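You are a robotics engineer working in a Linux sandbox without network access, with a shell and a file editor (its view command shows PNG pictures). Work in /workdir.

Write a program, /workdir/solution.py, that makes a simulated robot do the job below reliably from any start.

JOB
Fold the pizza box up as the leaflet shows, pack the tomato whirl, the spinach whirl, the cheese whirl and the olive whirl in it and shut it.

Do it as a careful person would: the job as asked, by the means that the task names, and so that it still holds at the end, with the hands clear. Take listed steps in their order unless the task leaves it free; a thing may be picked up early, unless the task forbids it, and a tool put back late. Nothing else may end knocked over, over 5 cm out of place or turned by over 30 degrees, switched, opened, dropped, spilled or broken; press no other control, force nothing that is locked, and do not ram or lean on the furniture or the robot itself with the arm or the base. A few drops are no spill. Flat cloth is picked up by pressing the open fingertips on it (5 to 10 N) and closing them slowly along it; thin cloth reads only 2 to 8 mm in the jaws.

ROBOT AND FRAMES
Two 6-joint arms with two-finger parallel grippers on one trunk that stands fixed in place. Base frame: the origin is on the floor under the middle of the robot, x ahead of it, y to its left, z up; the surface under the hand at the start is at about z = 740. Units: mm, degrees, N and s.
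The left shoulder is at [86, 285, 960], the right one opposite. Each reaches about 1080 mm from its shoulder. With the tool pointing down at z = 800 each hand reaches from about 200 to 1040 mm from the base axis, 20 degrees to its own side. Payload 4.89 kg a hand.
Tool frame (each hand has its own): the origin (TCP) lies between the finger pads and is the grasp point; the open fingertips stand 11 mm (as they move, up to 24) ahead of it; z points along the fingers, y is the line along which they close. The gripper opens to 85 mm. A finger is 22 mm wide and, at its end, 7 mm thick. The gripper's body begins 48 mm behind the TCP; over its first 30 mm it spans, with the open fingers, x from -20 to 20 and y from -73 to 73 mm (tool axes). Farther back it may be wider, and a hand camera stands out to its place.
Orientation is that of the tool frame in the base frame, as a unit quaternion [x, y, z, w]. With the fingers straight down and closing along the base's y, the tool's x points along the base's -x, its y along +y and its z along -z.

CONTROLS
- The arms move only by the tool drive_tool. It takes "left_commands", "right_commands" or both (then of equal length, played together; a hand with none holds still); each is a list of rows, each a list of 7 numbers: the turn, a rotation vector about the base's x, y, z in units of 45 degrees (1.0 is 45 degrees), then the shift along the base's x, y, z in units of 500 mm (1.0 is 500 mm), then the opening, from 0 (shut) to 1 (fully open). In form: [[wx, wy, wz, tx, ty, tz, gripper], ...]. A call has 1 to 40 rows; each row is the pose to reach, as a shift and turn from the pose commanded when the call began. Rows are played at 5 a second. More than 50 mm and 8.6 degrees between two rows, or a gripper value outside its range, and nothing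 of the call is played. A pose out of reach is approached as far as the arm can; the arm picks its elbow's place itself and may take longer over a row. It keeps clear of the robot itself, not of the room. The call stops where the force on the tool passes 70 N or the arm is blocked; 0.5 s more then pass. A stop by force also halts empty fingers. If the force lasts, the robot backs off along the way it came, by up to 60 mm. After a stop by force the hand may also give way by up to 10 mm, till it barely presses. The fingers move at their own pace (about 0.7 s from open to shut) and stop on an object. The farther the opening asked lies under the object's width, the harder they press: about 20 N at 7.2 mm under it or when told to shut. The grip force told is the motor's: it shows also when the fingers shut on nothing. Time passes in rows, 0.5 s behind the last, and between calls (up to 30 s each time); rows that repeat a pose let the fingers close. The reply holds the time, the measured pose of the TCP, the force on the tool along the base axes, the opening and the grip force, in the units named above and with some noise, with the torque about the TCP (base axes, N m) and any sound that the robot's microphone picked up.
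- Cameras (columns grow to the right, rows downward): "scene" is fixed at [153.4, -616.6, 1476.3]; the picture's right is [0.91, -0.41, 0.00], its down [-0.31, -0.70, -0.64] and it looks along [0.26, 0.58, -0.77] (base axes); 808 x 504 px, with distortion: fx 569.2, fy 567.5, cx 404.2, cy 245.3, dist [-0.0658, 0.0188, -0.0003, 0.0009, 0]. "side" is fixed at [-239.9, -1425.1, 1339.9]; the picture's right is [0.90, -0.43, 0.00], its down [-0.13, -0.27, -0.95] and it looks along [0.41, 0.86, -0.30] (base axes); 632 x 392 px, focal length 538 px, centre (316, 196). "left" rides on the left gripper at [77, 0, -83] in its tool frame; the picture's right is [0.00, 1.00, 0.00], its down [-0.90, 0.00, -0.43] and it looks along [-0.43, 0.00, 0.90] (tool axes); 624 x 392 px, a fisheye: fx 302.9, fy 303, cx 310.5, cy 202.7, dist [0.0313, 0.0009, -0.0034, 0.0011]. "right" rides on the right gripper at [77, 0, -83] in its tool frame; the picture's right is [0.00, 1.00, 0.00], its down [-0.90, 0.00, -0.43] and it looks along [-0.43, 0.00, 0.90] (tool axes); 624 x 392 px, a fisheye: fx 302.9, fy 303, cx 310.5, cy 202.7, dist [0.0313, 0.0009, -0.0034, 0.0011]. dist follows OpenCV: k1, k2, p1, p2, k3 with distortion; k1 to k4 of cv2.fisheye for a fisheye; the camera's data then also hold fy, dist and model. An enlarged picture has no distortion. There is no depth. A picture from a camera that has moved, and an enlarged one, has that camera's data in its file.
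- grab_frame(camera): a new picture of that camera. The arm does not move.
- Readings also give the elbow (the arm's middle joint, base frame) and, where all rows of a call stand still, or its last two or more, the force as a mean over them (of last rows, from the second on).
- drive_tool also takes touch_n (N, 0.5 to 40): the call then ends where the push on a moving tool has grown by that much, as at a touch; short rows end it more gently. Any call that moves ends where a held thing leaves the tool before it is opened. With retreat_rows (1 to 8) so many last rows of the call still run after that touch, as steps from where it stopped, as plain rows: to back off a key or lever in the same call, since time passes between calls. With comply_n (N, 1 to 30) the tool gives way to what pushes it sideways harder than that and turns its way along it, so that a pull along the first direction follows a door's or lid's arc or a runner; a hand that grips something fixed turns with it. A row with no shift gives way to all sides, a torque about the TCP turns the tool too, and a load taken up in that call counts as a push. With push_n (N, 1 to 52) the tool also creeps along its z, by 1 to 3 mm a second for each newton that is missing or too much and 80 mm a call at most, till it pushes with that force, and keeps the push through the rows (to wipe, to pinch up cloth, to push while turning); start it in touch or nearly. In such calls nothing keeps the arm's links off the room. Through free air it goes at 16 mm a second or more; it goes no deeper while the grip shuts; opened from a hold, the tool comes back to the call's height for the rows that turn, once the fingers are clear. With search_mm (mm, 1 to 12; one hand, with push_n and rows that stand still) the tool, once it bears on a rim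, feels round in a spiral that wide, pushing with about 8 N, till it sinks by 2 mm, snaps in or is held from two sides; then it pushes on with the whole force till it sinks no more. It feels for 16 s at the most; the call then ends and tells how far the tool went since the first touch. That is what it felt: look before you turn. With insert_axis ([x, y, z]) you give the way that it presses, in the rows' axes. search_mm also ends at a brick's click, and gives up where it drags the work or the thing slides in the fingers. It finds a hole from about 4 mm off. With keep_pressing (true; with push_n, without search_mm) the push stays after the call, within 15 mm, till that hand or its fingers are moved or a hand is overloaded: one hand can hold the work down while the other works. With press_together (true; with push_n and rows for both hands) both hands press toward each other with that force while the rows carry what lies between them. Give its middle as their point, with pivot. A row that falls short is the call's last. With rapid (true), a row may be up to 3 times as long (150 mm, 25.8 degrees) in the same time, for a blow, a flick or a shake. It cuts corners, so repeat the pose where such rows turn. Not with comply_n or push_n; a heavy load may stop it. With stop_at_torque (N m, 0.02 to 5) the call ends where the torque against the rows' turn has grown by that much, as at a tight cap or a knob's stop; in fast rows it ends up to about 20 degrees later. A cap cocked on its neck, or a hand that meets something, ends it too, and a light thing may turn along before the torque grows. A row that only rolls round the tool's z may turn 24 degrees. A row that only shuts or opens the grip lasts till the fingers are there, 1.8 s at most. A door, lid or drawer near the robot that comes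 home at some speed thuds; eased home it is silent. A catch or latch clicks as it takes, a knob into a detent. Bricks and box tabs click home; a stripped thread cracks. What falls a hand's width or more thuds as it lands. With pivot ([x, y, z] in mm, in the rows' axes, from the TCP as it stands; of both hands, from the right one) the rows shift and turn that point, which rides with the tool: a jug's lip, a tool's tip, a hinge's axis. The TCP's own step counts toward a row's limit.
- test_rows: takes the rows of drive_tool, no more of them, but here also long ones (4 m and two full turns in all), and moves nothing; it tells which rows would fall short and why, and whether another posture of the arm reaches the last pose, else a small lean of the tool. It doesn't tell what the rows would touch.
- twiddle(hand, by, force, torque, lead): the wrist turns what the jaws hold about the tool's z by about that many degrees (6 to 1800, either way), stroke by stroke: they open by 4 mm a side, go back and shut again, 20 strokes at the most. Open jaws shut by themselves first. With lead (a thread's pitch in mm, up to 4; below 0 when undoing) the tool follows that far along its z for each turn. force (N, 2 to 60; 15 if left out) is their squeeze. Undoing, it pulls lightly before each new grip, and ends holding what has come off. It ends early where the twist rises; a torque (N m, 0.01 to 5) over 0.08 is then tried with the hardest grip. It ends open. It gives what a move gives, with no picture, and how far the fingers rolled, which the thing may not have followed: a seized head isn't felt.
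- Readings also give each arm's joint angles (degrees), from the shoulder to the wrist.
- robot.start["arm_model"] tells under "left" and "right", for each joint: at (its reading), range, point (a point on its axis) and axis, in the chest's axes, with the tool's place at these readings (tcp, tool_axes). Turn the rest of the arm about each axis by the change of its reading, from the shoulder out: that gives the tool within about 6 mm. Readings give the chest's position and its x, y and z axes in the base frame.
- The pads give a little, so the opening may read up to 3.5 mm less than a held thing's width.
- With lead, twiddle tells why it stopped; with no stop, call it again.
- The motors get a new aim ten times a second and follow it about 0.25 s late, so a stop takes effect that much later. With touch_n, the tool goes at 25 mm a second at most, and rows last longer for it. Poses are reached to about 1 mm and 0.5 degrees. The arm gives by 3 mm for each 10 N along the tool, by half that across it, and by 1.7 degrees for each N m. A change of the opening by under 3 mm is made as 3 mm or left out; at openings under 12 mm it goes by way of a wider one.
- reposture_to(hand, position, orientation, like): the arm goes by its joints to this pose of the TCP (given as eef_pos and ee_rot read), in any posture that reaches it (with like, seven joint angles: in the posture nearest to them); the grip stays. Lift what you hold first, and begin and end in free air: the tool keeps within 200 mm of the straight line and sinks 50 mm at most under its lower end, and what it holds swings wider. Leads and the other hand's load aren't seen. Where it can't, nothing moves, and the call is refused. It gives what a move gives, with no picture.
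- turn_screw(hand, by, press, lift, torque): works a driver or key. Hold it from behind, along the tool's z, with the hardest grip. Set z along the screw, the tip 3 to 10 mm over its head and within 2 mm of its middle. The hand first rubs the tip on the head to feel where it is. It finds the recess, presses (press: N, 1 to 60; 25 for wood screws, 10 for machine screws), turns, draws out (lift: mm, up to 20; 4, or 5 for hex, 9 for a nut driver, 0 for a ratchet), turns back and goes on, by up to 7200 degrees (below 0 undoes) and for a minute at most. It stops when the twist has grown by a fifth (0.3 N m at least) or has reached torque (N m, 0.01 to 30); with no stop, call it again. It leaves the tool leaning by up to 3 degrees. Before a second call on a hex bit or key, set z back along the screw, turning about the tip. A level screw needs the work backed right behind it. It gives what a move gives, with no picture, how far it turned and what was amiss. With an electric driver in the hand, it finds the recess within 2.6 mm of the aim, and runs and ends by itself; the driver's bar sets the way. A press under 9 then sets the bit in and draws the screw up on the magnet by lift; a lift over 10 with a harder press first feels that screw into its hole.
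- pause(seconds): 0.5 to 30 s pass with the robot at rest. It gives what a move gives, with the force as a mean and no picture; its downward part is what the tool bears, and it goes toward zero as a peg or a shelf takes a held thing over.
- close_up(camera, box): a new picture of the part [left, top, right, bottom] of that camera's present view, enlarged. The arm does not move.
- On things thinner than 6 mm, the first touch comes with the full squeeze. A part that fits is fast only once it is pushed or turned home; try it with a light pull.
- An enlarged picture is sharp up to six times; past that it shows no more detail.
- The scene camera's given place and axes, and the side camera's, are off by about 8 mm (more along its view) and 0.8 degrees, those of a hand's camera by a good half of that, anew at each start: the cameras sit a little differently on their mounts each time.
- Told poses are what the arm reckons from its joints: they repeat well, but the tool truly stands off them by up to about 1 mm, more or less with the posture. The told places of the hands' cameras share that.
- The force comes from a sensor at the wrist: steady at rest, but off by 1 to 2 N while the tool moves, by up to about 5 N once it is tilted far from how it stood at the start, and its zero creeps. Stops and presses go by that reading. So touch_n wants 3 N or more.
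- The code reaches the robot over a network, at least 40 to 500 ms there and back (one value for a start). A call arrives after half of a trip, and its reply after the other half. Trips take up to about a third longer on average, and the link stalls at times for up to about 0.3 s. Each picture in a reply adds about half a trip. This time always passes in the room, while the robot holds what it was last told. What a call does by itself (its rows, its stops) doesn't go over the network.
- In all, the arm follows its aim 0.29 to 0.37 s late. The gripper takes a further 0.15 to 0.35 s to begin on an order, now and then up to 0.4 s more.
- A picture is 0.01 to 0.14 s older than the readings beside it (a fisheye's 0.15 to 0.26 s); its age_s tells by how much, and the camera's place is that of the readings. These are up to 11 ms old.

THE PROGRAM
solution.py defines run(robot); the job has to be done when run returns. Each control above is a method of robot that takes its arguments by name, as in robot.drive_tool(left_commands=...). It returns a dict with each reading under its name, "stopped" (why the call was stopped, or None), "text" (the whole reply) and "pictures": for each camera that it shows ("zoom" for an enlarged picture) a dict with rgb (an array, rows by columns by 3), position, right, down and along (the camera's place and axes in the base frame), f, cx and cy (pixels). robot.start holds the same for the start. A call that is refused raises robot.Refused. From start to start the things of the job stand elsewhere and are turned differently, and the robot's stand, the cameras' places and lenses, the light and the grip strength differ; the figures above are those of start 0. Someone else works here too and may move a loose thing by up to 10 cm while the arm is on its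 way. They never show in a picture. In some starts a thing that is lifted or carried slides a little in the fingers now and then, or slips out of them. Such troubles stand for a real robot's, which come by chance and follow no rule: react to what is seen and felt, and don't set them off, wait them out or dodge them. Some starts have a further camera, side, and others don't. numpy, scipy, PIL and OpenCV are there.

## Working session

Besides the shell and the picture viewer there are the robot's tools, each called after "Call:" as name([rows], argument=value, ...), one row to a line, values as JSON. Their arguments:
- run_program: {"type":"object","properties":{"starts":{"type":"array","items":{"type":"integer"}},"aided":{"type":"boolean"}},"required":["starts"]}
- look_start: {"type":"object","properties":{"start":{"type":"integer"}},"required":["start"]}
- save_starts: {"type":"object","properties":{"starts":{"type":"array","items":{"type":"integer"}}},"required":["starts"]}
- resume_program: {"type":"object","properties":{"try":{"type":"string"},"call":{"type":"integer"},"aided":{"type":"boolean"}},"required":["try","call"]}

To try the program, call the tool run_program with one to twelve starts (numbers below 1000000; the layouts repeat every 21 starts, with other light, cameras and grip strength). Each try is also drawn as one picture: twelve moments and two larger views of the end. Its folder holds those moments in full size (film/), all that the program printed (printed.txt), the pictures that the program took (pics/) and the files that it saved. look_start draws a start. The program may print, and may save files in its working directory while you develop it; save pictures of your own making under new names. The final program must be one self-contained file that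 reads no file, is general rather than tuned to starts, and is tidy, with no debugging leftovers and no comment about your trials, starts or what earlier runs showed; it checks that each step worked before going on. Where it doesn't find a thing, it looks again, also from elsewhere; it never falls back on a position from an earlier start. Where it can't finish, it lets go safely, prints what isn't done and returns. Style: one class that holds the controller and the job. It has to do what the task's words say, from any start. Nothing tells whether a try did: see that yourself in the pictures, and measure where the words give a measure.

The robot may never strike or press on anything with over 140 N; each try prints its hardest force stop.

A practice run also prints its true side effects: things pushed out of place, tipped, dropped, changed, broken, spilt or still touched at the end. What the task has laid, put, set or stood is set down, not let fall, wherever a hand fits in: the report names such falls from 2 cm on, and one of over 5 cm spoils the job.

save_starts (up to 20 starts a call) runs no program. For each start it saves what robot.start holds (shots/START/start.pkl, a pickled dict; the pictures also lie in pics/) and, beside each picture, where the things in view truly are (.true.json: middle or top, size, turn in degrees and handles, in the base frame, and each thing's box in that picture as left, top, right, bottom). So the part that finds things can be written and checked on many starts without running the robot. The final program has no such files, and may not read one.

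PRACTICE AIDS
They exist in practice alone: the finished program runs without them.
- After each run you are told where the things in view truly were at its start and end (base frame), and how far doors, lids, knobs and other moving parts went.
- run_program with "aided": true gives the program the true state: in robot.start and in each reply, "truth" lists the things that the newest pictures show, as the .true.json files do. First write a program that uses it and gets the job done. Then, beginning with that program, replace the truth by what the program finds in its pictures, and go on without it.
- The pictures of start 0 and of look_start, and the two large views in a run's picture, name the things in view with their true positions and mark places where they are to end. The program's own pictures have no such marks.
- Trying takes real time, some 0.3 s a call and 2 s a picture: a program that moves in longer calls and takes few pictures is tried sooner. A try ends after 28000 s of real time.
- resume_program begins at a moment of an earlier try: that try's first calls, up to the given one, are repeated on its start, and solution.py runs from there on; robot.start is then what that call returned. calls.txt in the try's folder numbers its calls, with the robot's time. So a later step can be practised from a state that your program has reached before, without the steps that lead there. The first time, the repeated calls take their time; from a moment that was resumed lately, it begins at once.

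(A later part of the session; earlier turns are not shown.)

```bash
cd /workdir; cat src/e_steps.py src/f_job.py
```

```text
    # ---------------------------------------------------------------- the plans for the folds

    @staticmethod
    def hold_at(hand, x, y, swing):
        """The pose in which a hand holds the blank down, leaning to its own end and swung toward the robot."""
        return Way(vec(x, y, 2.2), turn(Z, END[hand] * swing) @ tool(90 * END[hand], 0, 20 * END[hand]), HEEL,
                   force=HOLDING_FORCE, step=8)

    def plan_fold(self, name, edge, top, pause, angles, hand, lean, swing):
        """Lifts a panel by friction on its edge, then bends it over far enough to stay up once it has sprung back."""
        panel, holder = PANELS[name], OTHER[hand]
        axes = tool(180, -lean) if name == 'flap' else tool(90 * END[hand], 0, lean * END[hand])
        at = leading(axes, -panel.outward - Z)

        def push(angle, out=0, squeeze=0, bend=0, step=40):
            point, turned = on_panel(name, edge + out * panel.outward, {name: angle})
            return Way(point, axes, at, force=turned @ (squeeze * panel.outward - bend * Z), step=step)

        start = angles[name] if angles[name] > 5 else 0
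        press = 0 if start else -3
        beside = push(start, 8, bend=press, step=5)
        lift = [push(angle, 0, 20 - angle / 16, 5.3 * min(1, (angle - start) / 22)) for angle in np.arange(start + 5, 81, 5)]
        over = [push(angle, -6.5, bend=4) for angle in np.linspace(88, top, 8)]
        back = [push(angle, -6.5) for angle in np.linspace(top, min(75, top / 2), 6)]
        hold = self.hold_at(holder, 0, 62 * END[holder] if panel.parent == 'floor' else -170, swing)
        return Plan(holder, hold, [
            Move(**{hand: [raised(beside, 100), raised(beside, 8), beside]}),
            Move(**{hand: [push(start, bend=press, step=5), push(start, 0, 20, press, 4), *lift]}),
            Move(**{hand: over}, pause=pause),
            Move(**{hand: [*back, raised(push(min(75, top / 2) - 15), 80)]})])

    def plan_ear(self, flank, hand, top, angles, lean, swing):
        """Sweeps an ear round its upright crease into the box."""
        name, holder = f"{flank} {'front' if hand == 'left' else 'back'} ear", OTHER[hand]
        axes = tool(90 * END[hand], -lean)

        def push(angle):
            height = np.interp(angle, (60, 100), (18, 2))
            point, turned = on_panel(name, vec(FLANKS[flank] * (SIDE + height), END[hand] * (EAR + 38), 0),
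                                     {**angles, name: angle})
            inward = turned @ Z
            return Way(point - inward * ((FINGER_CORNERS - TIP) @ axes.T @ inward).max(), axes)

        return Plan(holder, self.hold_at(holder, 0, 62 * END[holder], swing), [
            Move(**{hand: [raised(push(-15), 80), *map(push, [-15, *np.linspace(0, top, 11)])]}, pause=5),
            Move(**{hand: [*map(push, np.linspace(top, 62, 6)), raised(push(62), 90)]})])

    def plan_wall(self, name, hand, edge, squeeze, down_to, angles, flank, lean, swing):
        """Raises the front or the back wall by friction on a side edge of what hangs on it."""
        holder, end, outward = OTHER[hand], END[hand], FLANKS[flank] * X
        axes = tool(180, 0, end * lean)
        at = leading(axes, -outward - Z)
        radius = edge[1] - FRONT

        def push(angle, out=0, squeeze=0, lift=0, step=40):
            point, turned = on_panel(name, (edge[0] + out) * outward + (edge[1] - min(1.5, angle / 20)) * end * Y, {name: angle})
            return Way(point, axes, at, force=turned @ (squeeze * outward - lift * Z), step=step)

        beside = push(0, 8, lift=-3, step=5)
        up = [push(angle, 0, squeeze, 240 / radius * min(1, angle / 25)) for angle in range(5, 91, 5)]
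        down = [push(angle, 0, squeeze, 6 / radius * max(angle - 55, -35)) for angle in range(85, down_to - 1, -10)]
        return Plan(holder, self.hold_at(holder, 0, (62 if hand == 'left' else 30) * END[holder], swing), [
            Move(**{hand: [raised(beside, 100), raised(beside, 8), beside]}),
            Move(**{hand: [push(0, lift=-3, step=4), push(0, 0, squeeze, -3, 3), *up]}, pause=2),
            Move(**{hand: [*down, push(down_to, 10), raised(push(down_to, 10), 80)]})])

    def plan_roll(self, angles, flank, swing):
        """Bends the inner wall over the ears, then pinches it against the front wall till its tabs are in the slots."""
        side = FLANKS[flank]
        over, inside = tool(90, 11 * side), tool(-90, -13 * side, -22)
        toe = leading(over, -Y - Z)

        def bend(y, z, force=0 * Z, step=40, at=toe):
            return Way(vec(43 * side, y, z), over, at, force=force, step=step)

        def tuck(angle, force):
            point, turned = on_panel('inner wall', vec(-43 * side, 174.4, 0), {'front wall': 90, 'wall top': 90, 'inner wall': angle})
            return Way(point, inside, TOE, force=-force * turned @ Z, step=6)

        def back_up(y, z, force=0 * Z, tilt=35, step=40):
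            return Way(vec(-43 * side, y, z), tool(90, 0, tilt), force=force, step=step)

        def inner(y, z, force=0 * Z, step=40):
            return Way(vec(-43 * side, y, z), inside, TOE, force=force, step=step)

        hold = self.hold_at('right', 0, -62, swing)
        pinch = [(angle, np.interp(angle, (0, 40), (6, 12))) for angle in range(0, 91, 10)]
        return Plan('right', hold, [
            Move(left=[bend(175, 120), bend(175, 55), *(bend(88 + 103 * cos(a), 103 * sin(a) - 10) for a in range(45, 91, 9))]),
            Move(left=[bend(76, 95, 3 * Y, 8), bend(58, 95, 3 * (Y + Z), 8), bend(46, 95, 3 * Y + 5 * Z, 6)]),
            Move(left=[bend(91.5 - 54.5 * sin(a), 49.2 + 54.5 * cos(a) + 1.5 * sin(a), 4 / sin(a) * Z, 6, toe + 9 * X)
                       for a in range(35, 86, 10)]),
            Move(right=[raised(hold, 68), inner(0, 90), inner(54, 80), inner(54, 61, 4 * Z, 6)]),
            Move(left=[bend(40, 72, at=TIP), bend(100, 78, at=TIP), back_up(100, 72), back_up(92, 58),
                       back_up(88.5, 54, 2 * Y + 3 * Z, step=4)]),
            Move(left=[back_up(88, np.interp(a, (0, 40, 70), (54, 53, 50)), vec(0, f * sin(a), 4 + 8 * sin(a))) for a, f in pinch],
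                 right=[tuck(a, f) for a, f in pinch]),
            Move(left=[back_up(88, 50.5, vec(0, 9, force), tilt) for tilt, force in ((22, 18), (10, 25))], right=[tuck(90, 10)]),
            Move(left=[back_up(88, 50.5, 25 * Z, 10), back_up(88, 51, 35 * Z, 0)], right=[inner(50, 20, step=10), inner(20, 40)]),
            Move(left=[back_up(88, 70, tilt=0), back_up(120, 150, tilt=0)], right=[inner(20, 60), inner(-60, 150)])])

    def plan_lid_up(self, angles, flank, swing):
        """Takes the lid by a wing, stands the back wall up and sets the lid's crease a little."""
        side, name = FLANKS[flank], flank + ' wing'

        def pinch(back, lid, wing=75, grip=0, out=0):
            point, _ = on_panel(name, vec(side * (WING + 22 + out), -LID - 70, CARD / 2), {'back wall': back, 'lid': lid, name: wing})
            tilt = back + lid
            axes = turn(X, -tilt) @ turn(Y, side * (90 - wing)) @ turn(X, tilt) @ tool(-90, 0, np.interp(tilt, (0, 90), (-15, 35)))
            return Way(point, axes, 14 * Z, grip, step=40 if out else 15)

        start, rest = (angles['back wall'], angles['lid'], 60), (42, 12, 60)
        hold = Way(vec(-25 * side, 50, 2.2), turn(Z, swing) @ tool(90, -10 * side, 25), HEEL, force=HOLDING_FORCE, step=8)
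        return Plan('left', hold, [
            Move(right=[pinch(*start, 45, out) for out in (80, 25, 0)]),
            Move(right=[pinch(*start, grip) for grip in (20, 0, 0, 0, 0)]),
            Move(right=[pinch(back, 0) for back in np.linspace(start[0], 90, 9)], pause=5),
            Move(right=[pinch(88, 10), pinch(75, 22), pinch(60, 28), pinch(*rest[:2]), pinch(*rest)]),
            Move(right=[*(pinch(*rest, grip) for grip in (20, 45, 45, 45)), pinch(*rest, 45, 45), pinch(*rest, 45, 80)])])

    def plan_whirl(self, source, spot, angles, hand, azimuth, lean, turned):
        """Takes a whirl between the fingers, softly, and sets it down in the box."""
        def at(place, azimuth, height, grip, step=40):
            return Way(place + height * Z, turn(Z, azimuth) @ tool(0, lean), 0 * Z, grip, step=step)

        pick, put = partial(at, source, azimuth), partial(at, spot, 180 - END[hand] * turned)
        return Plan(None, None, [Move(**{hand: ways}) for ways in (
            [pick(115, 68), pick(62, 68), pick(32, 68, 10)], [pick(32, 47)] * 6,
            [pick(44, 47, 6), pick(92, 47)], [put(92, 47, 30)], [put(45, 47), put(26, 47, 6)],
            [*[put(26, 60)] * 4, put(60, 60, 15), put(115, 60)])])

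    def plan_drag(self, angles, left_swing, right_swing):
        """Both hands press on the blank, far apart, so that it slides with them."""
        presses = {'left': self.hold_at('left', -30, 110, left_swing), 'right': self.hold_at('right', -30, -250, right_swing)}
        return Plan(None, None, [Move(**{hand: [raised(way, 90), raised(way, 12), way._replace(point=way.point + .6 * Z, force=12 * Z, step=4)]
                                         for hand, way in presses.items()})])

    def plan_tuck(self, angles, far, lean):
        """Both hands squeeze the wings in and carry the lid forward till the wings are between the sides."""
        def squeeze(back, lid, x, force=0, step=15):
            ways = {}
            for hand in HANDS:
                sign = 1 if hand == far else -1
                point, _ = on_panel('lid', vec(sign * x, -LID - 125, CARD / 2 + 17), {'back wall': back, 'lid': lid})
                ways[hand] = Way(point, tool(180, 15 * sign, lean * END[hand]), TIP + 11 * sign * X,
                                 force=sign * force * X, step=step)
            return ways

        def both(*poses):
            return Move(**{hand: [pose[hand] for pose in poses] for hand in HANDS})

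        def above(pose):
            return {hand: raised(way, 70) for hand, way in pose.items()}

        start = vec(angles['back wall'], angles['lid'])
        return Plan(None, None, [
            both(above(squeeze(*start, 118)), squeeze(*start, 118, step=30)),
            both(squeeze(*start, 102, step=8), squeeze(*start, 75, 6, 4)),
            both(*(squeeze(*(start + (vec(88, 42) - start) * t), 75, 6, 8) for t in np.linspace(.125, 1, 8))),
            both(*(squeeze(88, lid, 75, 6, 6) for lid in (50, 57, 64))),
            both(squeeze(88, 70, 75, 6, 6)),
            both(squeeze(88, 70, 95, step=5), above(squeeze(88, 70, 110)))])

    def plan_shut(self, angles, lean):
        """One hand is a shoehorn on the front wall while the other presses the lid down."""
        def horn(y, z, force=0, step=40):
            return Way(vec(0, y, z), tool(90, -lean, 20), TOE, force=force * Z, step=step)

        def press(lid, force=0):
            point, _ = on_panel('lid', vec(0, -LID - 100, 0), {'back wall': 90, 'lid': lid})
            return Way(point + 11 * abs(sin(72 - lid)) * Z, tool(-90, 0, -18), force=force * Z, step=8)

        start = min(angles['lid'], 70) - 10
        return Plan(None, None, [
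            Move(left=[horn(130, 170), horn(110, 75), horn(75, 62), horn(75, 55.7, 10, 3)],
                 right=[raised(press(start), 60), raised(press(start), 60), raised(press(start), 10)]),
            Move(right=[press(lid, 3) for lid in np.linspace(start, 75, 5)]),
            Move(right=[press(79, 3), press(82, 3)]),
            Move(left=[horn(75, 57, step=3), horn(95, 60, step=8), horn(130, 130)]),
            Move(right=[press(86, 5), press(90, 5), press(91, 12)], pause=6),
            Move(right=[raised(press(90), 10, 8), raised(press(90), 100)])])

    def folding_steps(self):
        """The leaflet's steps up to the open box."""
        leans, swings = (0, 15, 30), (0, 30, 60)
        steps = [Step(f'{flank} side', partial(self.plan_fold, f'{flank} side', sign * 129.8 * X, 136, 6),
                      dict(hand=HANDS[::sign], lean=leans, swing=swings), {f'{flank} side': 80}, {f'{flank} side': (70, 100)})
                 for flank, sign in FLANKS.items()]
        steps += [Step(f'{flank} {end} ear', partial(self.plan_ear, flank, hand, top), dict(lean=(0, 10, 20), swing=swings),
                       {f'{flank} {end} ear': rest}, {f'{flank} {end} ear': (60, 120)})
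                  for end, hand, top, rest in (('back', 'right', 146, 90), ('front', 'left', 138, 82)) for flank in FLANKS]
        steps += [Step('front wall', partial(self.plan_wall, 'front wall', 'left', (76, 171.5), 10, 55),
                       dict(flank=['near', 'far'], lean=leans, swing=swings), {'front wall': 50}, {'front wall': (35, 95)}),
                  Step('inner wall', self.plan_roll, dict(flank=FLANKS, swing=swings),
                       {'front wall': 90, 'wall top': 90, 'inner wall': 90, 'far side': 89, 'near side': 89}, {'front wall': (82, 98)}),
                  Step('back wall', partial(self.plan_wall, 'back wall', 'right', (116.7, 200), 9, 5),
                       dict(flank=['near', 'far'], lean=leans, swing=swings), {'back wall': 10})]
        steps += [Step(f'{flank} wing', partial(self.plan_fold, f'{flank} wing', vec(sign * 116.7, -238, 0), 96, .5),
                       dict(hand=['right'], lean=leans, swing=swings), {f'{flank} wing': 52}, {f'{flank} wing': (40, 70)})
                  for flank, sign in FLANKS.items()]
        steps += [Step('flap', partial(self.plan_fold, 'flap', -337 * Y, 153, 6), dict(hand=['right'], lean=leans, swing=swings),
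                       {'flap': 88}, {'flap': (78, 105)}),
                  Step('lid', self.plan_lid_up, dict(flank=['near', 'far'], swing=swings), {'back wall': 40, 'lid': 6},
                       {'back wall': (28, 90)})]
        return steps

    def closing_steps(self):
        return [Step('wings in', self.plan_tuck, dict(far=HANDS[::-1], lean=(12, 24, 36)),
                     {'back wall': 90, 'lid': 57, 'far wing': 87, 'near wing': 87}, {'back wall': (80, 100), 'lid': (45, 80)}),
                Step('lid shut', self.plan_shut, dict(lean=(0, 10, 20)), {'lid': 91}, {'lid': (86, 98)})]

    # ---------------------------------------------------------------- looking about

    def measure(self, views, changed=()):
        """Fits the box's place and its bent panels to the pictures, and says whether they show it so."""
        for name in changed:
            self.search(views, **{name: [self.state[name], *range(0, 110, 8)]})
        leeway = {'x': 4, 'y': 4, 'yaw': 2, **{name: 10 if name in changed else 3 for name in PANELS if self.state[name] or name in changed}}
        return self.fit(views, leeway)[0]['all'] > .7

    def locate(self, changed=()):
        """Looks at the box from where the hands are; if it is not where it was, looks for it."""
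        before, views = dict(self.state), self.look()
        if self.measure(views, changed):
            return
        self.state = before
        for attempt in range(3):
            self.find_box(views, (120, 120, 30), 40)
            if self.measure(views, changed):
                return
            self.travel(**{hand: self.box_lookout(hand, above=150 + 30 * attempt, swivel=40 * (attempt - 1)) for hand in HANDS})
            views = self.look()
        raise Trouble('the box is not to be seen as it should be')

    def survey(self):
        """Finds the blank, learns how the hand cameras sit on their mounts, and finds the table's edge."""
        first = [self.make_view(camera, data) for camera, data in self.robot.start['pictures'].items() if camera != 'side']
        for swivels in ((-60, 60, 0), (-40, 70, 15), (-70, 40, -15)):
            self.state.update(x=650., y=-100., yaw=0.)
            self.find_box(first, (300, 420, 60), 60)
            views = []
            for swivel, above in zip(swivels, (170, 130, 90)):
                self.travel(**{hand: self.box_lookout(hand, above=above, swivel=END[hand] * swivel) for hand in HANDS})
                views += self.look()
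            self.find_box(views, (20, 20, 6), 20)
            mounts = {(hand, i): 5 if i < 3 else .7 for hand in HANDS for i in range(6)}
            support, _ = self.fit(views, {'x': 15, 'y': 15, 'yaw': 5, **mounts})
            self.table_edge = self.find_table_edge(views)
            if support['all'] > .85 and self.table_edge:
                return
            first = views[-2:] + self.look(['scene'])
        raise Trouble('the blank or the table is not to be seen')

    def seek_whirls(self, names):
        """Looks where the whirls were last seen and then about the table, till the named ones are found."""
        axes, origin = self.box_frame()
        places = [self.whirls[name] for name in names if name in self.whirls][:1]
        places += [origin + axes @ vec(x, y, 0) for x, y in ((0, 340), (-100, 420), (80, 420), (0, 200), (0, 0), (-60, -350))]
        missing = set(names)
        for place in places:
            hand = min(HANDS, key=lambda hand: length(ARM_BASE[hand] - place) - 60 * END[hand])
            self.travel(**{hand: self.lookout(hand, place, 150)})
            found = self.find_whirls(*self.look([hand]))
            self.whirls.update(found)
            missing -= set(found)
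            if not missing:
                return
        raise Trouble(f'not to be seen: {", ".join(sorted(missing))} whirl')

    # ---------------------------------------------------------------- making room

    def best_place(self, steps):
        """The place for the blank from which all steps are best reached, clear of the whirls and the back of the table."""
        heading, distance = self.table_edge
        inward, along, _ = turn(Z, heading).T
        start = self.place()
        grid = np.array(list(product(np.arange(80, 126, 15), np.arange(-150, 151, 15), np.arange(-24, 25, 4))))
        centres = (distance + grid[:, :1]) * inward + (start[:2] @ along[:2] + grid[:, 1:2]) * along
        places = np.column_stack([centres[:, :2], heading + grid[:, 2]])
        cost = (120 - grid[:, 0]) / 10 + np.abs(grid[:, 1]) / 50 + np.abs(grid[:, 2]) / 4

        def outline(places, points):
            return self.placed({'box': (points, np.eye(3), 0)}, places)['box'][0]

        cost += 5 * shortfall(distance + 265 - (outline(places, self.rim[::3]) @ inward).max(1), 10)
        cost += 5 * shortfall(outline(places, vec(-30, -170, 0)[None])[:, 0] @ inward - distance, 30)
        whirls = np.array(list(self.whirls.values()))
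        for t, wanted in ((.3, 60), (.6, 70), (1, 95)):
            gap = self.gap(outline(start + t * (places - start), self.rim[::3]), np.zeros(1), whirls, 0)
            cost += 10 * shortfall(gap, wanted)
        keep = np.argsort(cost)[:400]
        places, cost, angles = places[keep], cost[keep], dict(FLAT)
        for step in steps:
            cost += np.min([rank + self.stretch(self.placed({hand: (tcp[::3], axes[::3], grip) for hand, (tcp, axes, grip) in tracks.items()},
                                                            places)).max(1) for _, rank, tracks in self.variants(step, angles)], 0)
            angles.update(step.leaves)
        return places[cost.argmin()]

    def drag_to(self, goal):
        """Slides the flat blank to its working place."""
        step = Step('drag', self.plan_drag, dict(left_swing=(0, 30, 60), right_swing=(0, 30)))
        for _ in range(3):
            if (np.abs(goal - self.place()) < (10, 10, 2.5)).all():
                return
            path = np.linspace(self.place(), goal, 7)
            down = step.planner(self.state, **self.choose(step, path)).moves[0]
            self.travel(**{hand: self.in_base(getattr(down, hand)[0]) for hand in HANDS})
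            self.locate()
            path = np.linspace(self.place(), goal, 7)
            self.play(down)
            self.go(Move(*([self.in_base(ways[-1]._replace(step=12), place) for place in path] for ways in down[:2])))
            self.state.update(zip(PLACE, goal))
            self.travel(**{hand: self.box_lookout(hand) for hand in HANDS})
            self.locate()

    # ---------------------------------------------------------------- the job

    def take_hold(self, plan):
        """Puts the holding hand down on the box, and looks again, since it may have been moved meanwhile."""
        holder, worker = plan.holder, OTHER[plan.holder]
        for _ in range(3):
            self.travel(**{holder: self.in_base(raised(plan.hold, 100)), worker: self.box_lookout(worker, plan.hold)})
            self.locate()
            before = self.place()
            self.play(Move(**{holder: [raised(plan.hold, 100), raised(plan.hold, 12), plan.hold]}))
            self.holder, self.hold = holder, plan.hold
            self.locate()
            if self.holder and length(self.place() - before) < 8:
                return
        raise Trouble('the box does not keep still')

    def back_off(self):
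        """Lifts both hands straight up, slowly at first."""
        self.holder = self.hold = None
        self.go(Move(*([raised(self.stands[hand], 15, 8), raised(self.stands[hand], 70, 25)] for hand in HANDS)))

    def work(self, step):
        """Does a step, looks at the result, and does it again if need be."""
        for _ in range(3):
            choices = self.choose(step)
            plan = step.planner(self.state, **choices)
            if plan.holder and not (plan.holder == self.holder and np.allclose(plan.hold.point, self.hold.point)
                                    and np.allclose(plan.hold.axes, self.hold.axes)):
                self.take_hold(plan)
                plan = step.planner(self.state, **choices)
            self.travel(**{hand: self.in_base(getattr(plan.moves[0], hand)[0]) for hand in HANDS if getattr(plan.moves[0], hand)})
            try:
                for move in plan.moves:
                    self.play(move)
            except Trouble as trouble:
                print(f'{step.name}: {trouble}')
                self.back_off()
            self.state.update(step.leaves)
            self.travel(**{hand: self.box_lookout(hand, self.hold) for hand in HANDS if hand != self.holder})
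            self.locate(step.leaves)
            if all(low <= self.state[name] <= high for name, (low, high) in step.limits.items()):
                return
        raise Trouble(f'{step.name}: it does not stay as it should')

    def park(self, *hands):
        self.travel(**{hand: Way(PARKED[hand], tool(180)) for hand in hands})

    def pack(self, name):
        """Picks a whirl up and sets it down in its corner of the box."""
        for _ in range(4):
            self.seek_whirls([name])
            axes, origin = self.box_frame()
            source = (self.whirls[name] - origin) @ axes
            others = np.array([(place - origin) @ axes for other, place in self.whirls.items() if other != name])
            azimuths = np.arange(90, 271, 15)
            fingers = source + 45 * np.array([[turn(Z, azimuth) @ (side * Y) for side in (1, -1)] for azimuth in azimuths])
            free = np.minimum(self.gap(fingers, np.zeros(1), others, 0), 62) - np.abs(azimuths - 180) / 30
            step = Step(name, partial(self.plan_whirl, source, SPOTS[name]),
                        dict(hand=HANDS, azimuth=azimuths[np.argsort(-free)[:4]], lean=(0, 10, 20), turned=(45, -45)))
            choices = self.choose(step)
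            hand = choices['hand']
            moves = step.planner(self.state, **choices).moves
            self.travel(**{hand: self.in_base(getattr(moves[0], hand)[0]), OTHER[hand]: Way(PARKED[OTHER[hand]], tool(180))})
            for move in moves:
                try:
                    self.play(move)
                except Trouble as trouble:
                    print(f'{name} whirl: {trouble}')
            self.travel(**{hand: self.lookout(hand, origin, 150)})
            found = self.find_whirls(*self.look([hand]), height=13)
            self.whirls.update(found)
            if name in found and self.inside(found[name]):
                return
        raise Trouble(f'the {name} whirl is not in the box')

    def do_job(self):
        folding, closing = self.folding_steps(), self.closing_steps()
        self.survey()
        self.seek_whirls(SPIRALS)
        self.drag_to(self.best_place(folding + closing))
        for step in folding:
            self.work(step)
        for name in SPIRALS:
            self.pack(name)
        self.travel(**{hand: self.box_lookout(hand) for hand in HANDS})
        self.locate()
        for step in closing:
            self.work(step)
        self.park(*HANDS)


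def run(robot):
    PizzaBoxPacker(robot).do_job()
```

```bash
cd /workdir; cat src/d_vision.py src/d_wfind.py src/z_dev.py; cat build.sh
```

```text
    # ---------------------------------------------------------------- the box in the pictures

    @staticmethod
    def sample_rims(spacing=5.):
        """Points round every panel of the flat blank, and the panel that each belongs to."""
        points, owners = [], []
        for index, panel in enumerate(PANELS.values()):
            corners = np.array([(x, y, 0.) for x, y in panel.outline])
            for a, b in zip(corners, np.roll(corners, -1, 0)):
                count = int(np.ceil(np.linalg.norm(b - a) / spacing))
                points += list(np.linspace(a, b, count, endpoint=False))
                owners += [index] * count
        return np.array(points), np.array(owners)

    def rim_points(self, state):
        """The rim points on the card's two faces, in the base frame."""
        axes, shifts = (np.array(part)[self.rim_panel] for part in zip(*(panel_frame(name, state) for name in PANELS)))
        outer = np.einsum('nij,nj->ni', axes, self.rim) + shifts
        box_axes, origin = self.box_frame([state[name] for name in PLACE])
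        return origin + np.stack([outer, outer + CARD * axes[..., 2]]) @ box_axes.T

    @staticmethod
    def camera_pose(camera, data, state):
        """A camera's place and axes, corrected for how it sits on its mount."""
        mount = np.array([state[camera, i] for i in range(6)])
        axes = np.array([data['right'], data['down'], data['along']], float).T
        return data['position'] + axes @ mount[:3], axes @ turn(mount[3:])

    def project(self, view, points, state=None):
        data = view.data
        position, axes = self.camera_pose(view.camera, data, state or self.state)
        x, y, z = np.moveaxis((points - position) @ axes, -1, 0)
        k = data.get('dist', np.zeros(5))
        if data.get('model') == 'fisheye':
            radius = np.hypot(x, y) + 1e-9
            angle = np.minimum(np.arctan2(radius, z), 1.7)
            scale = angle * np.polyval([*k[3::-1], 1], angle ** 2) / radius
            a, b = x * scale, y * scale
        else:
            a, b = np.clip([x, y] / np.maximum(z, 1), -1.5, 1.5)
            square = a * a + b * b
            scale = np.polyval([k[4], k[1], k[0], 1], square)
            a, b = (a * scale + 2 * k[2] * a * b + k[3] * (square + 2 * a * a),
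                    b * scale + 2 * k[3] * a * b + k[2] * (square + 2 * b * b))
        return np.stack([data['f'] * a + data['cx'], data.get('fy', data['f']) * b + data['cy']], -1)

    @staticmethod
    def sample(image, pixels, outside=0.):
        return map_coordinates(image, [pixels[..., 1], pixels[..., 0]], order=1, cval=outside)

    def make_view(self, camera, data):
        """Marks how much like card each pixel's colour is, and which pixels the arms leave free."""
        rgb = cv2.GaussianBlur(data['rgb'].astype(np.float32), (0, 0), .6) + 4
        tint, light = np.log(rgb[..., 0] / rgb[..., 2]), rgb.max(2)
        dark = light < .3 * np.percentile(light, 90)
        tint -= self.grey.setdefault(camera, np.percentile(tint[~dark], 40))
        card = np.clip(tint / CARD_TINT, 0, 1)
        seen = (~dark | (cv2.blur(card, (5, 5)) > .6)).astype(np.uint8)
        view = View(camera, data, rgb, tint, card, seen)
        position, axes = self.camera_pose(camera, data, self.state)
        ring = np.linspace(0, 360, 16, endpoint=False)[:, None]
        for hand in HANDS:
            for centre, radius in zip(*self.balls(hand, *self.pose(hand), self.reading[hand + '_opening'])):
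                ray = centre - position
                if ray @ axes[:, 2] > radius:
                    right = unit(np.cross(axes[:, 1], ray))
                    circle = centre + (radius + 2) * (cos(ring) * right + sin(ring) * np.cross(unit(ray), right))
                    cv2.fillPoly(seen, [self.project(view, circle).astype(np.int32)], 0)
        return view._replace(seen=seen.astype(np.float32))

    def look(self, cameras=HANDS):
        return [self.make_view(camera, self.call('grab_frame', camera=camera)['pictures'][camera]) for camera in cameras]

    def cover(self, view, pixels):
        """The pixels that the box covers, given where its rim points lie in the picture."""
        mask = np.zeros(view.card.shape, np.uint8)
        for face in np.round(pixels * 8).astype(np.int32):
            for outline in np.split(face, np.flatnonzero(np.diff(self.rim_panel)) + 1):
                cv2.fillPoly(mask, [outline], 1, shift=3)
        return mask

    def search(self, views, **choices):
        """Takes into the state that combination of the choices with which the box best covers the card in the pictures."""
        votes = [(2 * view.card - 1) * view.seen * ((view.data['position'][2] - TABLE) / view.data['f']) ** 2 for view in views]

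        def merit(state):
            points = self.rim_points(state)[1:]
            covered = sum(cv2.sumElems(cv2.copyTo(vote, self.cover(view, self.project(view, points, state))))[0]
                          for view, vote in zip(views, votes))
            return covered - 4 * sum(abs(state[name] - self.state[name]) for name in choices)

        self.state = max(({**self.state, **dict(zip(choices, values))} for values in product(*choices.values())), key=merit)

    def find_edges(self, view, points, reach):
        """Pairs the rim points on the box's silhouette with the card's edges, looked for up to reach pixels away."""
        pixels = self.project(view, points)
        mask = self.cover(view, pixels).astype(np.float32)
        ahead, behind = np.roll(pixels[0], -1, 0) - pixels[0], pixels[0] - np.roll(pixels[0], 1, 0)
        straight = np.flatnonzero((dot(unit(ahead), unit(behind)) > .95) & (np.linalg.norm(ahead, axis=1) > 1))
        normal = unit(ahead + behind)[straight] @ [[0, 1], [-1, 0]]
        index, normal = np.tile(straight, 2), np.vstack([normal, -normal])
        face = (dot(pixels[1, index] - pixels[0, index], normal) > 0).astype(int)
        line = lambda offsets: pixels[face, index][:, None] + np.asarray(offsets)[:, None] * normal[:, None]
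        free = ((self.sample(mask, line([2, 4, 6])).max(1) < .3)
                & (self.sample(view.seen, line([-5, -2, 2, 5])).min(1) > .9))
        index, normal, face = index[free], normal[free], face[free]
        offsets = np.arange(-reach - 4, reach + 5)
        card, seen = self.sample(view.card, line(offsets)), self.sample(view.seen, line(offsets))
        windows = np.lib.stride_tricks.sliding_window_view(card, 9, 1)
        steps = windows[..., :4].mean(2) - windows[..., 5:].mean(2)
        steps *= np.lib.stride_tricks.sliding_window_view(seen, 9, 1).min(2) > .9
        best = np.argmax(steps - .15 * np.abs(offsets[4:-4]) / reach, 1)
        rows = np.arange(len(best))
        inside, outside = windows[rows, best, :2].mean(1), windows[rows, best, 7:].mean(1)
        share = (windows[rows, best, 2:7] - outside[:, None]) / np.maximum(inside - outside, .3)[:, None]
        miss = offsets[4:-4][best] + share.sum(1) - 2.5
        return face, index, normal, dot(pixels[face, index], normal) + miss, steps[rows, best] > .55

    def fit(self, views, leeway):
        """Fits the named parts of the state, each within about its leeway, to the card's edges.

        Returns the share of each panel's silhouette that was found, and how exact each fitted value is.
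        """
        leeway = {'blur': .5, **leeway}
        names, spread = list(leeway), np.array(list(leeway.values()))
        before = np.array([self.state[name] for name in names])
        for reach in (14, 10, 7, 5, 4, 3, 3):
            points = self.rim_points(self.state)
            edges = [self.find_edges(view, points, reach) for view in views]

            def misses(state):
                moved = self.rim_points(state)
                return np.concatenate([dot(self.project(view, moved[face, index], state), normal) + state['blur'] - target
                                       for view, (face, index, normal, target, _) in zip(views, edges)])

            miss, found = misses(self.state), np.concatenate([edge[4] for edge in edges])
            slopes = np.array([misses({**self.state, name: self.state[name] + .01}) - miss for name in names]).T / .01
            offset = np.array([self.state[name] for name in names]) - before
            change = np.zeros(len(names))
            for _ in range(4):
                weight = found / (1 + ((miss + slopes @ change) / (reach / 4)) ** 2) / 4
                variance = np.linalg.inv(slopes.T * weight @ slopes + np.diag(spread ** -2.))
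                change = -variance @ (slopes.T @ (weight * miss) + offset / spread ** 2)
            self.state.update({name: self.state[name] + step for name, step in zip(names, change)})
        owner = self.rim_panel[np.concatenate([edge[1] for edge in edges])]
        matched = found & (np.abs(miss) < 2.5)
        support = {name: (matched[owner == i].sum() + .5) / ((owner == i).sum() + 1) for i, name in enumerate(PANELS)}
        support['all'] = matched.sum() / (len(matched) + 10)
        return support, dict(zip(names, np.sqrt(np.diag(variance))))

    def find_box(self, views, spans, step):
        """Looks for the box within the spans (x, y, yaw) round its last place, from coarse to fine."""
        spans, step = vec(*spans), vec(step, step, step / 3)
        while step[0] > 4:
            counts = np.ceil(spans / step)
            self.search(views, **{name: self.state[name] + np.arange(-count, count + 1) * size
                                  for name, count, size in zip(PLACE, counts, step)})
            spans, step = step, step / 2

    def find_table_edge(self, views):
        """The table's edge toward the robot, as its heading and distance from the base: a long, sharp drop in light."""
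        origin = self.box_frame()[1]
        depths, sideways = np.arange(-480, -30, 3.), np.arange(-400, 401, 16.)
        best, edge = 0, None
        for heading in np.arange(-70, 71, 1.):
            inward, along, _ = turn(Z, heading).T
            votes = 0
            for view in views:
                pixels = self.project(view, origin + depths[:, None, None] * inward + sideways[:, None] * along)
                light = self.sample(view.rgb[..., 2], pixels, 1.)
                bare = self.sample(view.seen * (view.card < .5), pixels) > .9
                drop = 1 - light[:-3] / light[3:]
                drop -= np.maximum(np.abs(np.roll(drop, -4, 0)), 0)
                votes = np.maximum(votes, np.clip(drop * 5, 0, 1) * bare[3:] * bare[:-3])
            votes = np.convolve(votes.sum(1), np.ones(3) / 3, 'same')
            if votes.max() > best:
                best, edge = votes.max(), (heading, origin @ inward + depths[votes.argmax()] + 4.5)
        return edge if best > 12 else None

    def find_whirls(self, view, height=20):
        """The whirls in a picture, by name: round, more orange than what lies about them, with a spiral of their colour."""
        pitch, steps = 1.5, np.arange(-240, 241)
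        below = self.camera_pose(view.camera, view.data, self.state)[0] * (X + Y) + TABLE * Z
        points = below + pitch * (steps[:, None, None] * X + steps[:, None] * Y)
        pixels = self.project(view, points + height * Z)
        colours = np.log(np.stack([self.sample(view.rgb[..., i], pixels, 4.) for i in range(3)], -1))
        tint, seen = self.sample(view.tint, pixels), self.sample(view.seen, pixels)
        radius = pitch * np.hypot(*np.mgrid[-26:27, -26:27])

        def mean(image, inner, outer):
            ring = (inner <= radius) & (radius <= outer)
            return cv2.filter2D(image.astype(np.float32), -1, ring / ring.sum())

        dough = cv2.morphologyEx(colours[..., 0] + 2 * np.clip(tint, 0, .7), cv2.MORPH_CLOSE, np.ones((3, 3)))
        contrast = (mean(dough, 21, 25) - mean(dough, 29, 33)) * (mean(tint > .52, 0, 24) > .75) * (mean(seen, 0, 24) > .8)
        detail = colours - cv2.GaussianBlur(colours, (0, 0), 3)
        found = {}
        while contrast.max() > .2:
            centre = points[np.unravel_index(contrast.argmax(), contrast.shape)]
            distance = length(points - centre)
            spiral = detail[distance < 17].std(0)
            name = max(SPIRALS, key=lambda kind: unit(SPIRALS[kind]) @ spiral)
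            if length(spiral) > .12 and (contrast.max() > .55 or self.inside(centre)):
                found.setdefault(name, centre)
            contrast[distance < 48] = 0
        return found

    def inside(self, point):
        axes, origin = self.box_frame()
        return np.abs((point - origin) @ axes)[:2].max() < 62


np.set_printoptions(precision=1, suppress=True, linewidth=250)
TRUE_NAMES = {n: 'pizza box ' + n.replace('far', 'left').replace('near', 'right').replace('wing', 'lid wing').replace('flap', 'lid flap') for n in PANELS}
SHORT = {n: ''.join(w[0] for w in n.split()) if ' ' in n else n[:3] for n in PANELS}
PIV = {'front wall': (0, 86.5), 'back wall': (0, -86.5), 'left side': (81.5, 0), 'right side': (-81.5, 0), 'pizza box': (0, 0)}


class Dev(PizzaBoxPacker):
    truth, verbose, calls, only = [], True, 0, None

    def call(self, control, **arguments):
        reply = super().call(control, **arguments)
        self.calls += 1
        if reply.get('truth'): self.truth = reply['truth']
        if control == 'grab_frame': self.seen_truth.update({t['name']: t for t in reply.get('truth') or []})
        odd = [l for l in reply['text'].split('\n') if l and not l.startswith(('left_', 'right_', 'time_s', 'chest', 'stops so')) and 'joints allow' not in l]
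        if odd and control == 'drive_tool': print('   >>', ' '.join(odd)[:260])
        return reply

    def true_state(self, things):
        now = {t['name']: t for t in things}
        state = {n: now[k]['now'] for n, k in TRUE_NAMES.items() if k in now and 'now' in now[k]}
        now = {k.replace('pizza box ', ''): t for k, t in now.items()}
        a, b = [q for n, q in PIV.items() if n in now], [now[n].get('pivot', now[n]['centre'])[:2] for n in PIV if n in now]
        if len(a) >= 3:
            a, b = np.array(a, float), np.array(b, float); am, bm = a.mean(0), b.mean(0)
            H = (a - am).T @ (b - bm); yaw = np.degrees(np.arctan2(H[0, 1] - H[1, 0], H[0, 0] + H[1, 1]))
            state['place'] = vec(*(bm - turn(Z, yaw)[:2, :2] @ am), yaw)
        return state

    def look(self, cameras=HANDS):
        self.seen_truth = {}
        views = super().look(cameras)
        self.pictures = getattr(self, 'pictures', []) + [(self.calls - len(views) + i + 1, v.camera) for i, v in enumerate(views)]
        self.save()
        return views

    def save(self):
        import pickle
        self.notes = getattr(self, 'notes', {})
        self.notes[self.calls] = dict(state=dict(self.state), truth=dict(self.seen_truth), reading={k: v for k, v in self.reading.items() if k.startswith(HANDS)},
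                                      grey=dict(self.grey), whirls=dict(self.whirls), edge=self.table_edge, aimed=dict(self.aimed),
                                      stands={h: tuple(w) for h, w in self.stands.items()}, holder=self.holder, hold=self.hold and tuple(self.hold))
        pickle.dump(self.notes, open('notes.pkl', 'wb'))

    def fit(self, views, leeway):
        result = super().fit(views, leeway)
        true = self.true_state(self.seen_truth.values())
        print(' fit#%d %.2f' % (self.calls, result[0]['all']), self.place(), 'err', self.place() - true['place'] if 'place' in true else '',
              ' '.join('%s=%.0f/%s' % (SHORT[n], self.state[n], '%.0f' % true[n] if n in true else '?') for n in PANELS
                       if abs(self.state[n]) > 1 or abs(true.get(n, 0)) > 1), 't%.0f' % self.reading['time_s'])
        self.save()
        return result

    def find_whirls(self, view, height=20):
        found = super().find_whirls(view, height)
        print(' whirls#%d' % self.calls, *('%s %s' % (n, (p - self.seen_truth[n + ' whirl']['centre'])[:2] if n + ' whirl' in self.seen_truth else p[:2]) for n, p in found.items()))
        return found

    def play(self, move):
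        before = self.true_state(self.truth)
        try:
            super().play(move)
        finally:
            if self.verbose:
                axes, origin = self.box_frame(); out = []; true = self.true_state(self.truth)
                for hand in HANDS:
                    if getattr(move, hand):
                        way = getattr(move, hand)[-1]; p, R = self.pose(hand)
                        out += [hand[0], (p + R @ way.at - origin) @ axes - way.point, self.force(hand) @ axes]
                        if way.grip or self.stands[hand].grip or way.at[2] < 20: out += ['o%.1f g%.1f' % (self.reading[hand + '_opening'], self.reading[hand + '_grip_force'])]
                print('  #%d' % self.calls, *out, ' '.join('%s=%.0f' % (SHORT[n], true[n]) for n in PANELS if n in true and abs(true[n] - before.get(n, 0)) > 2),
                      self.place() - true['place'] if 'place' in true else '')

    def choose(self, step, places=None):
        choices = super().choose(step, places)
        print('STEP', step.name, '#%d' % self.calls, *('%s=%s' % kv for kv in choices.items()), 't%.0f' % self.reading['time_s'])
        return choices

    def best_place(self, steps):
        place = super().best_place(steps)
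        print('edge', vec(*self.table_edge), 'place', place, 'mounts', *(vec(*(self.state[h, i] for i in range(6))) for h in HANDS))
        return place


def run(robot):
    Dev(robot).do_job()
#!/bin/bash
# ./build.sh -> final; ./build.sh dev [extra.py] -> with logging
cd /workdir
if [ "$1" = dev ]; then shift; cat src/[a-y]_*.py src/z_dev.py "$@" > solution.py; else cat src/[a-y]_*.py > solution.py; fi
python3 -m py_compile solution.py && wc -l solution.py
```

```bash
cd /workdir; cat runs/041_start5/printed.txt | cut -c1-260 | tail -60
```

```text
  #53 r [0.4 0.3 0.5] [-2.3 -0.5  4.1] ns=135 [ 0.3  0.4 -0.3]
  #54 r [ 0.3 -0.1  0.1] [ 0.  -1.  -0.2] ns=79 [ 0.3  0.4 -0.3]
 fit#57 0.93 [507.1  -1.5  -0.1] err [ 0.3  0.3 -0.1] fs=76/79 ffe=0/-1 ns=79/79 nfe=0/-1 nbe=0/-1 t136
STEP far back ear #57 lean=0 swing=0 t136
  #60 r [0.1 0.3 0.5] [-0.2 -1.6  0.3] fs=77 fbe=146 [-0.1  0.3 -0.1]
  #61 r [-0.3 -0.3  0.6] [-0.1 -0.7 -0.3] fbe=85 [-0.1  0.3 -0.1]
 fit#64 0.93 [507.7  -1.2  -0.2] err [ 0.5  0.6 -0.3] fs=74/76 ffe=0/-1 fbe=90/85 ns=79/79 nfe=0/-1 nbe=0/-1 t154
STEP near back ear #64 lean=0 swing=0 t154
  #67 r [0.3 0.2 0.7] [-0.1 -1.1  0.4] nbe=146 [ 0.5  0.8 -0.2]
  #68 r [-0.6 -0.2 -0.3] [-0.7 -0.8 -0.2] ns=72 nbe=85 [ 0.3  0.8 -0.4]
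 fit#71 0.94 [507.6  -1.2  -0.2] err [ 0.3  0.6 -0.2] fs=74/76 ffe=0/-1 fbe=90/85 ns=73/72 nfe=0/-1 nbe=88/85 t174
STEP far front ear #71 lean=0 swing=0 t174
 fit#74 0.94 [505.8  -0.3   0. ] err [-0.4  1.1 -0.1] fs=78/76 ffe=0/-1 fbe=90/85 ns=73/72 nfe=0/-1 nbe=88/85 t179
  #75 r [-1.9 -0.6 -0.1] [-4.5  0.  50.5]  [-0.6  1.1 -0.3]
 fit#77 0.81 [506.5  -0.6   0. ] err [ 0.1  0.8 -0.3] fs=75/76 ffe=0/-1 fbe=90/85 ns=73/72 nfe=0/-1 nbe=88/85 t183
  #80 l [-0.3 -0.5  0.7] [-0.5  0.1 -0.2] fs=79 ffe=139 [ 0.1  0.8 -0.3]
  #81 l [-0.1 -0.1  0.1] [-0.  -0.6 -0.9] ffe=81 [ 0.1  0.8 -0.3]
 fit#84 0.86 [506.6  -1.   -0. ] err [ 0.2  0.4 -0.4] fs=76/78 ffe=83/81 fbe=90/85 ns=73/72 nfe=0/-1 nbe=88/85 t202
STEP near front ear #84 lean=0 swing=0 t202
  #87 l [-0.1 -0.6  0.5] [-0.5  0.5  0.3] ns=78 nfe=139 [-0.   0.4 -0.4]
  #88 l [-0.3  0.   0.2] [-0.4 -0.9 -1. ] nfe=81 [-0.   0.4 -0.4]
 fit#91 0.86 [506.6  -1.3  -0. ] err [ 0.   0.1 -0.4] fs=77/78 ffe=83/81 fbe=90/85 ns=78/77 nfe=83/81 nbe=88/85 t221
STEP front wall #91 flank=near lean=0 swing=0 t221
  #93 l [-0.3 -0.2  0.4] [-0.2 -0.5  3.6]  [ 0.   0.1 -0.4]
   >> stopped in row 4 (left hand): the force on the tool passed its limit at 70 N (the readings are from after the stop); the commanded pose is now the measured one
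  #94 l [ -1.   83.  -84.6] [-1.3  0.8  2.1]  [-0.2  0.3 -0.2]
front wall: stopped in row 4 (left hand): the force on the tool passed its limit at 70 N (the readings are from after the stop); the commanded pose is now the measured one
 fit#98 0.97 [507.2  -1.9  -0.1] err [ 0.1 -0.1 -0.2] fs=78/? ffe=82/81 fbe=90/85 ns=77/77 nfe=84/81 nbe=88/85 t234
STEP front wall #98 flank=near lean=0 swing=0 t234
 fit#101 0.96 [506.5  -2.2   0. ] err [-0.7 -0.6 -0.2] fw=3/0 fs=79/78 ffe=82/81 fbe=90/85 ns=78/77 nfe=83/81 nbe=88/85 t238
  #102 r [-0.9  0.2 -0. ] [-5.2  0.1 51.8]  [-0.7 -0.4  0. ]
 fit#104 0.88 [506.9  -2.1  -0.2] err [-0.3 -0.3 -0.2] fw=4/0 fs=76/78 ffe=82/81 fbe=90/85 ns=78/77 nfe=83/81 nbe=88/85 t242
  #106 l [-1.2  0.3  0.2] [-2.5  1.5  7.5]  [-0.5 -0.5 -0.5]
   >> stopped in row 4 (left hand): the force on the tool passed its limit at 70 N (the readings are from after the stop); the commanded pose is now the measured one
  #107 l [ -2.4  84.  -84.7] [ 0.4 -0.7  2. ]  [-0.5 -0.3 -0.3]
front wall: stopped in row 4 (left hand): the force on the tool passed its limit at 70 N (the readings are from after the stop); the commanded pose is now the measured one
 fit#111 0.98 [507.9  -2.   -0.1] err [ 0.3 -0.3 -0.4] fs=78/? ffe=81/81 fbe=90/85 ns=77/77 nfe=83/81 nbe=87/85 t256
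STEP front wall #111 flank=near lean=0 swing=0 t256
 fit#114 0.96 [506.8  -2.3   0. ] err [-0.8 -0.5 -0.1] fw=3/0 fs=79/78 ffe=80/81 fbe=90/85 ns=79/77 nfe=83/81 nbe=87/85 t260
  #115 r [-0.8 -0.5 -0.1] [-5.4 -0.7 52.7]  [-1.  -0.5  0. ]
 fit#117 0.81 [507.7  -2.1  -0.1] err [-0.1 -0.3 -0.1] fw=5/0 fs=77/78 ffe=80/81 fbe=90/85 ns=78/77 nfe=83/81 nbe=87/85 t264
  #119 l [-1.2  0.3  0.3] [-1.5 -0.8  6. ]  [-0.1 -0.3 -0.1]
   >> stopped in row 3 (left hand): the force on the tool passed its limit at 70 N (the readings are from after the stop); the commanded pose is now the measured one
  #120 l [ -5.4  83.6 -84.7] [-1.3 -0.2  4.9]  [-0.5 -0.3 -0.1]
front wall: stopped in row 3 (left hand): the force on the tool passed its limit at 70 N (the readings are from after the stop); the commanded pose is now the measured one
 fit#124 0.98 [508.3  -2.1  -0.1] err [-0.  -0.2 -0.3] fs=78/? ffe=80/81 fbe=90/85 ns=77/77 nfe=83/81 nbe=87/85 t277
Traceback (most recent call last):
  File "solution.py", line 1094, in run
    Dev(robot).do_job()
    ~~~~~~~~~~~~~~~~~^^
  File "solution.py", line 995, in do_job
    self.work(step)
    ~~~~~~~~~^^^^^^
  File "solution.py", line 956, in work
    raise Trouble(f'{step.name}: it does not stay as it should')
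<run_path>.Trouble: front wall: it does not stay as it should
```

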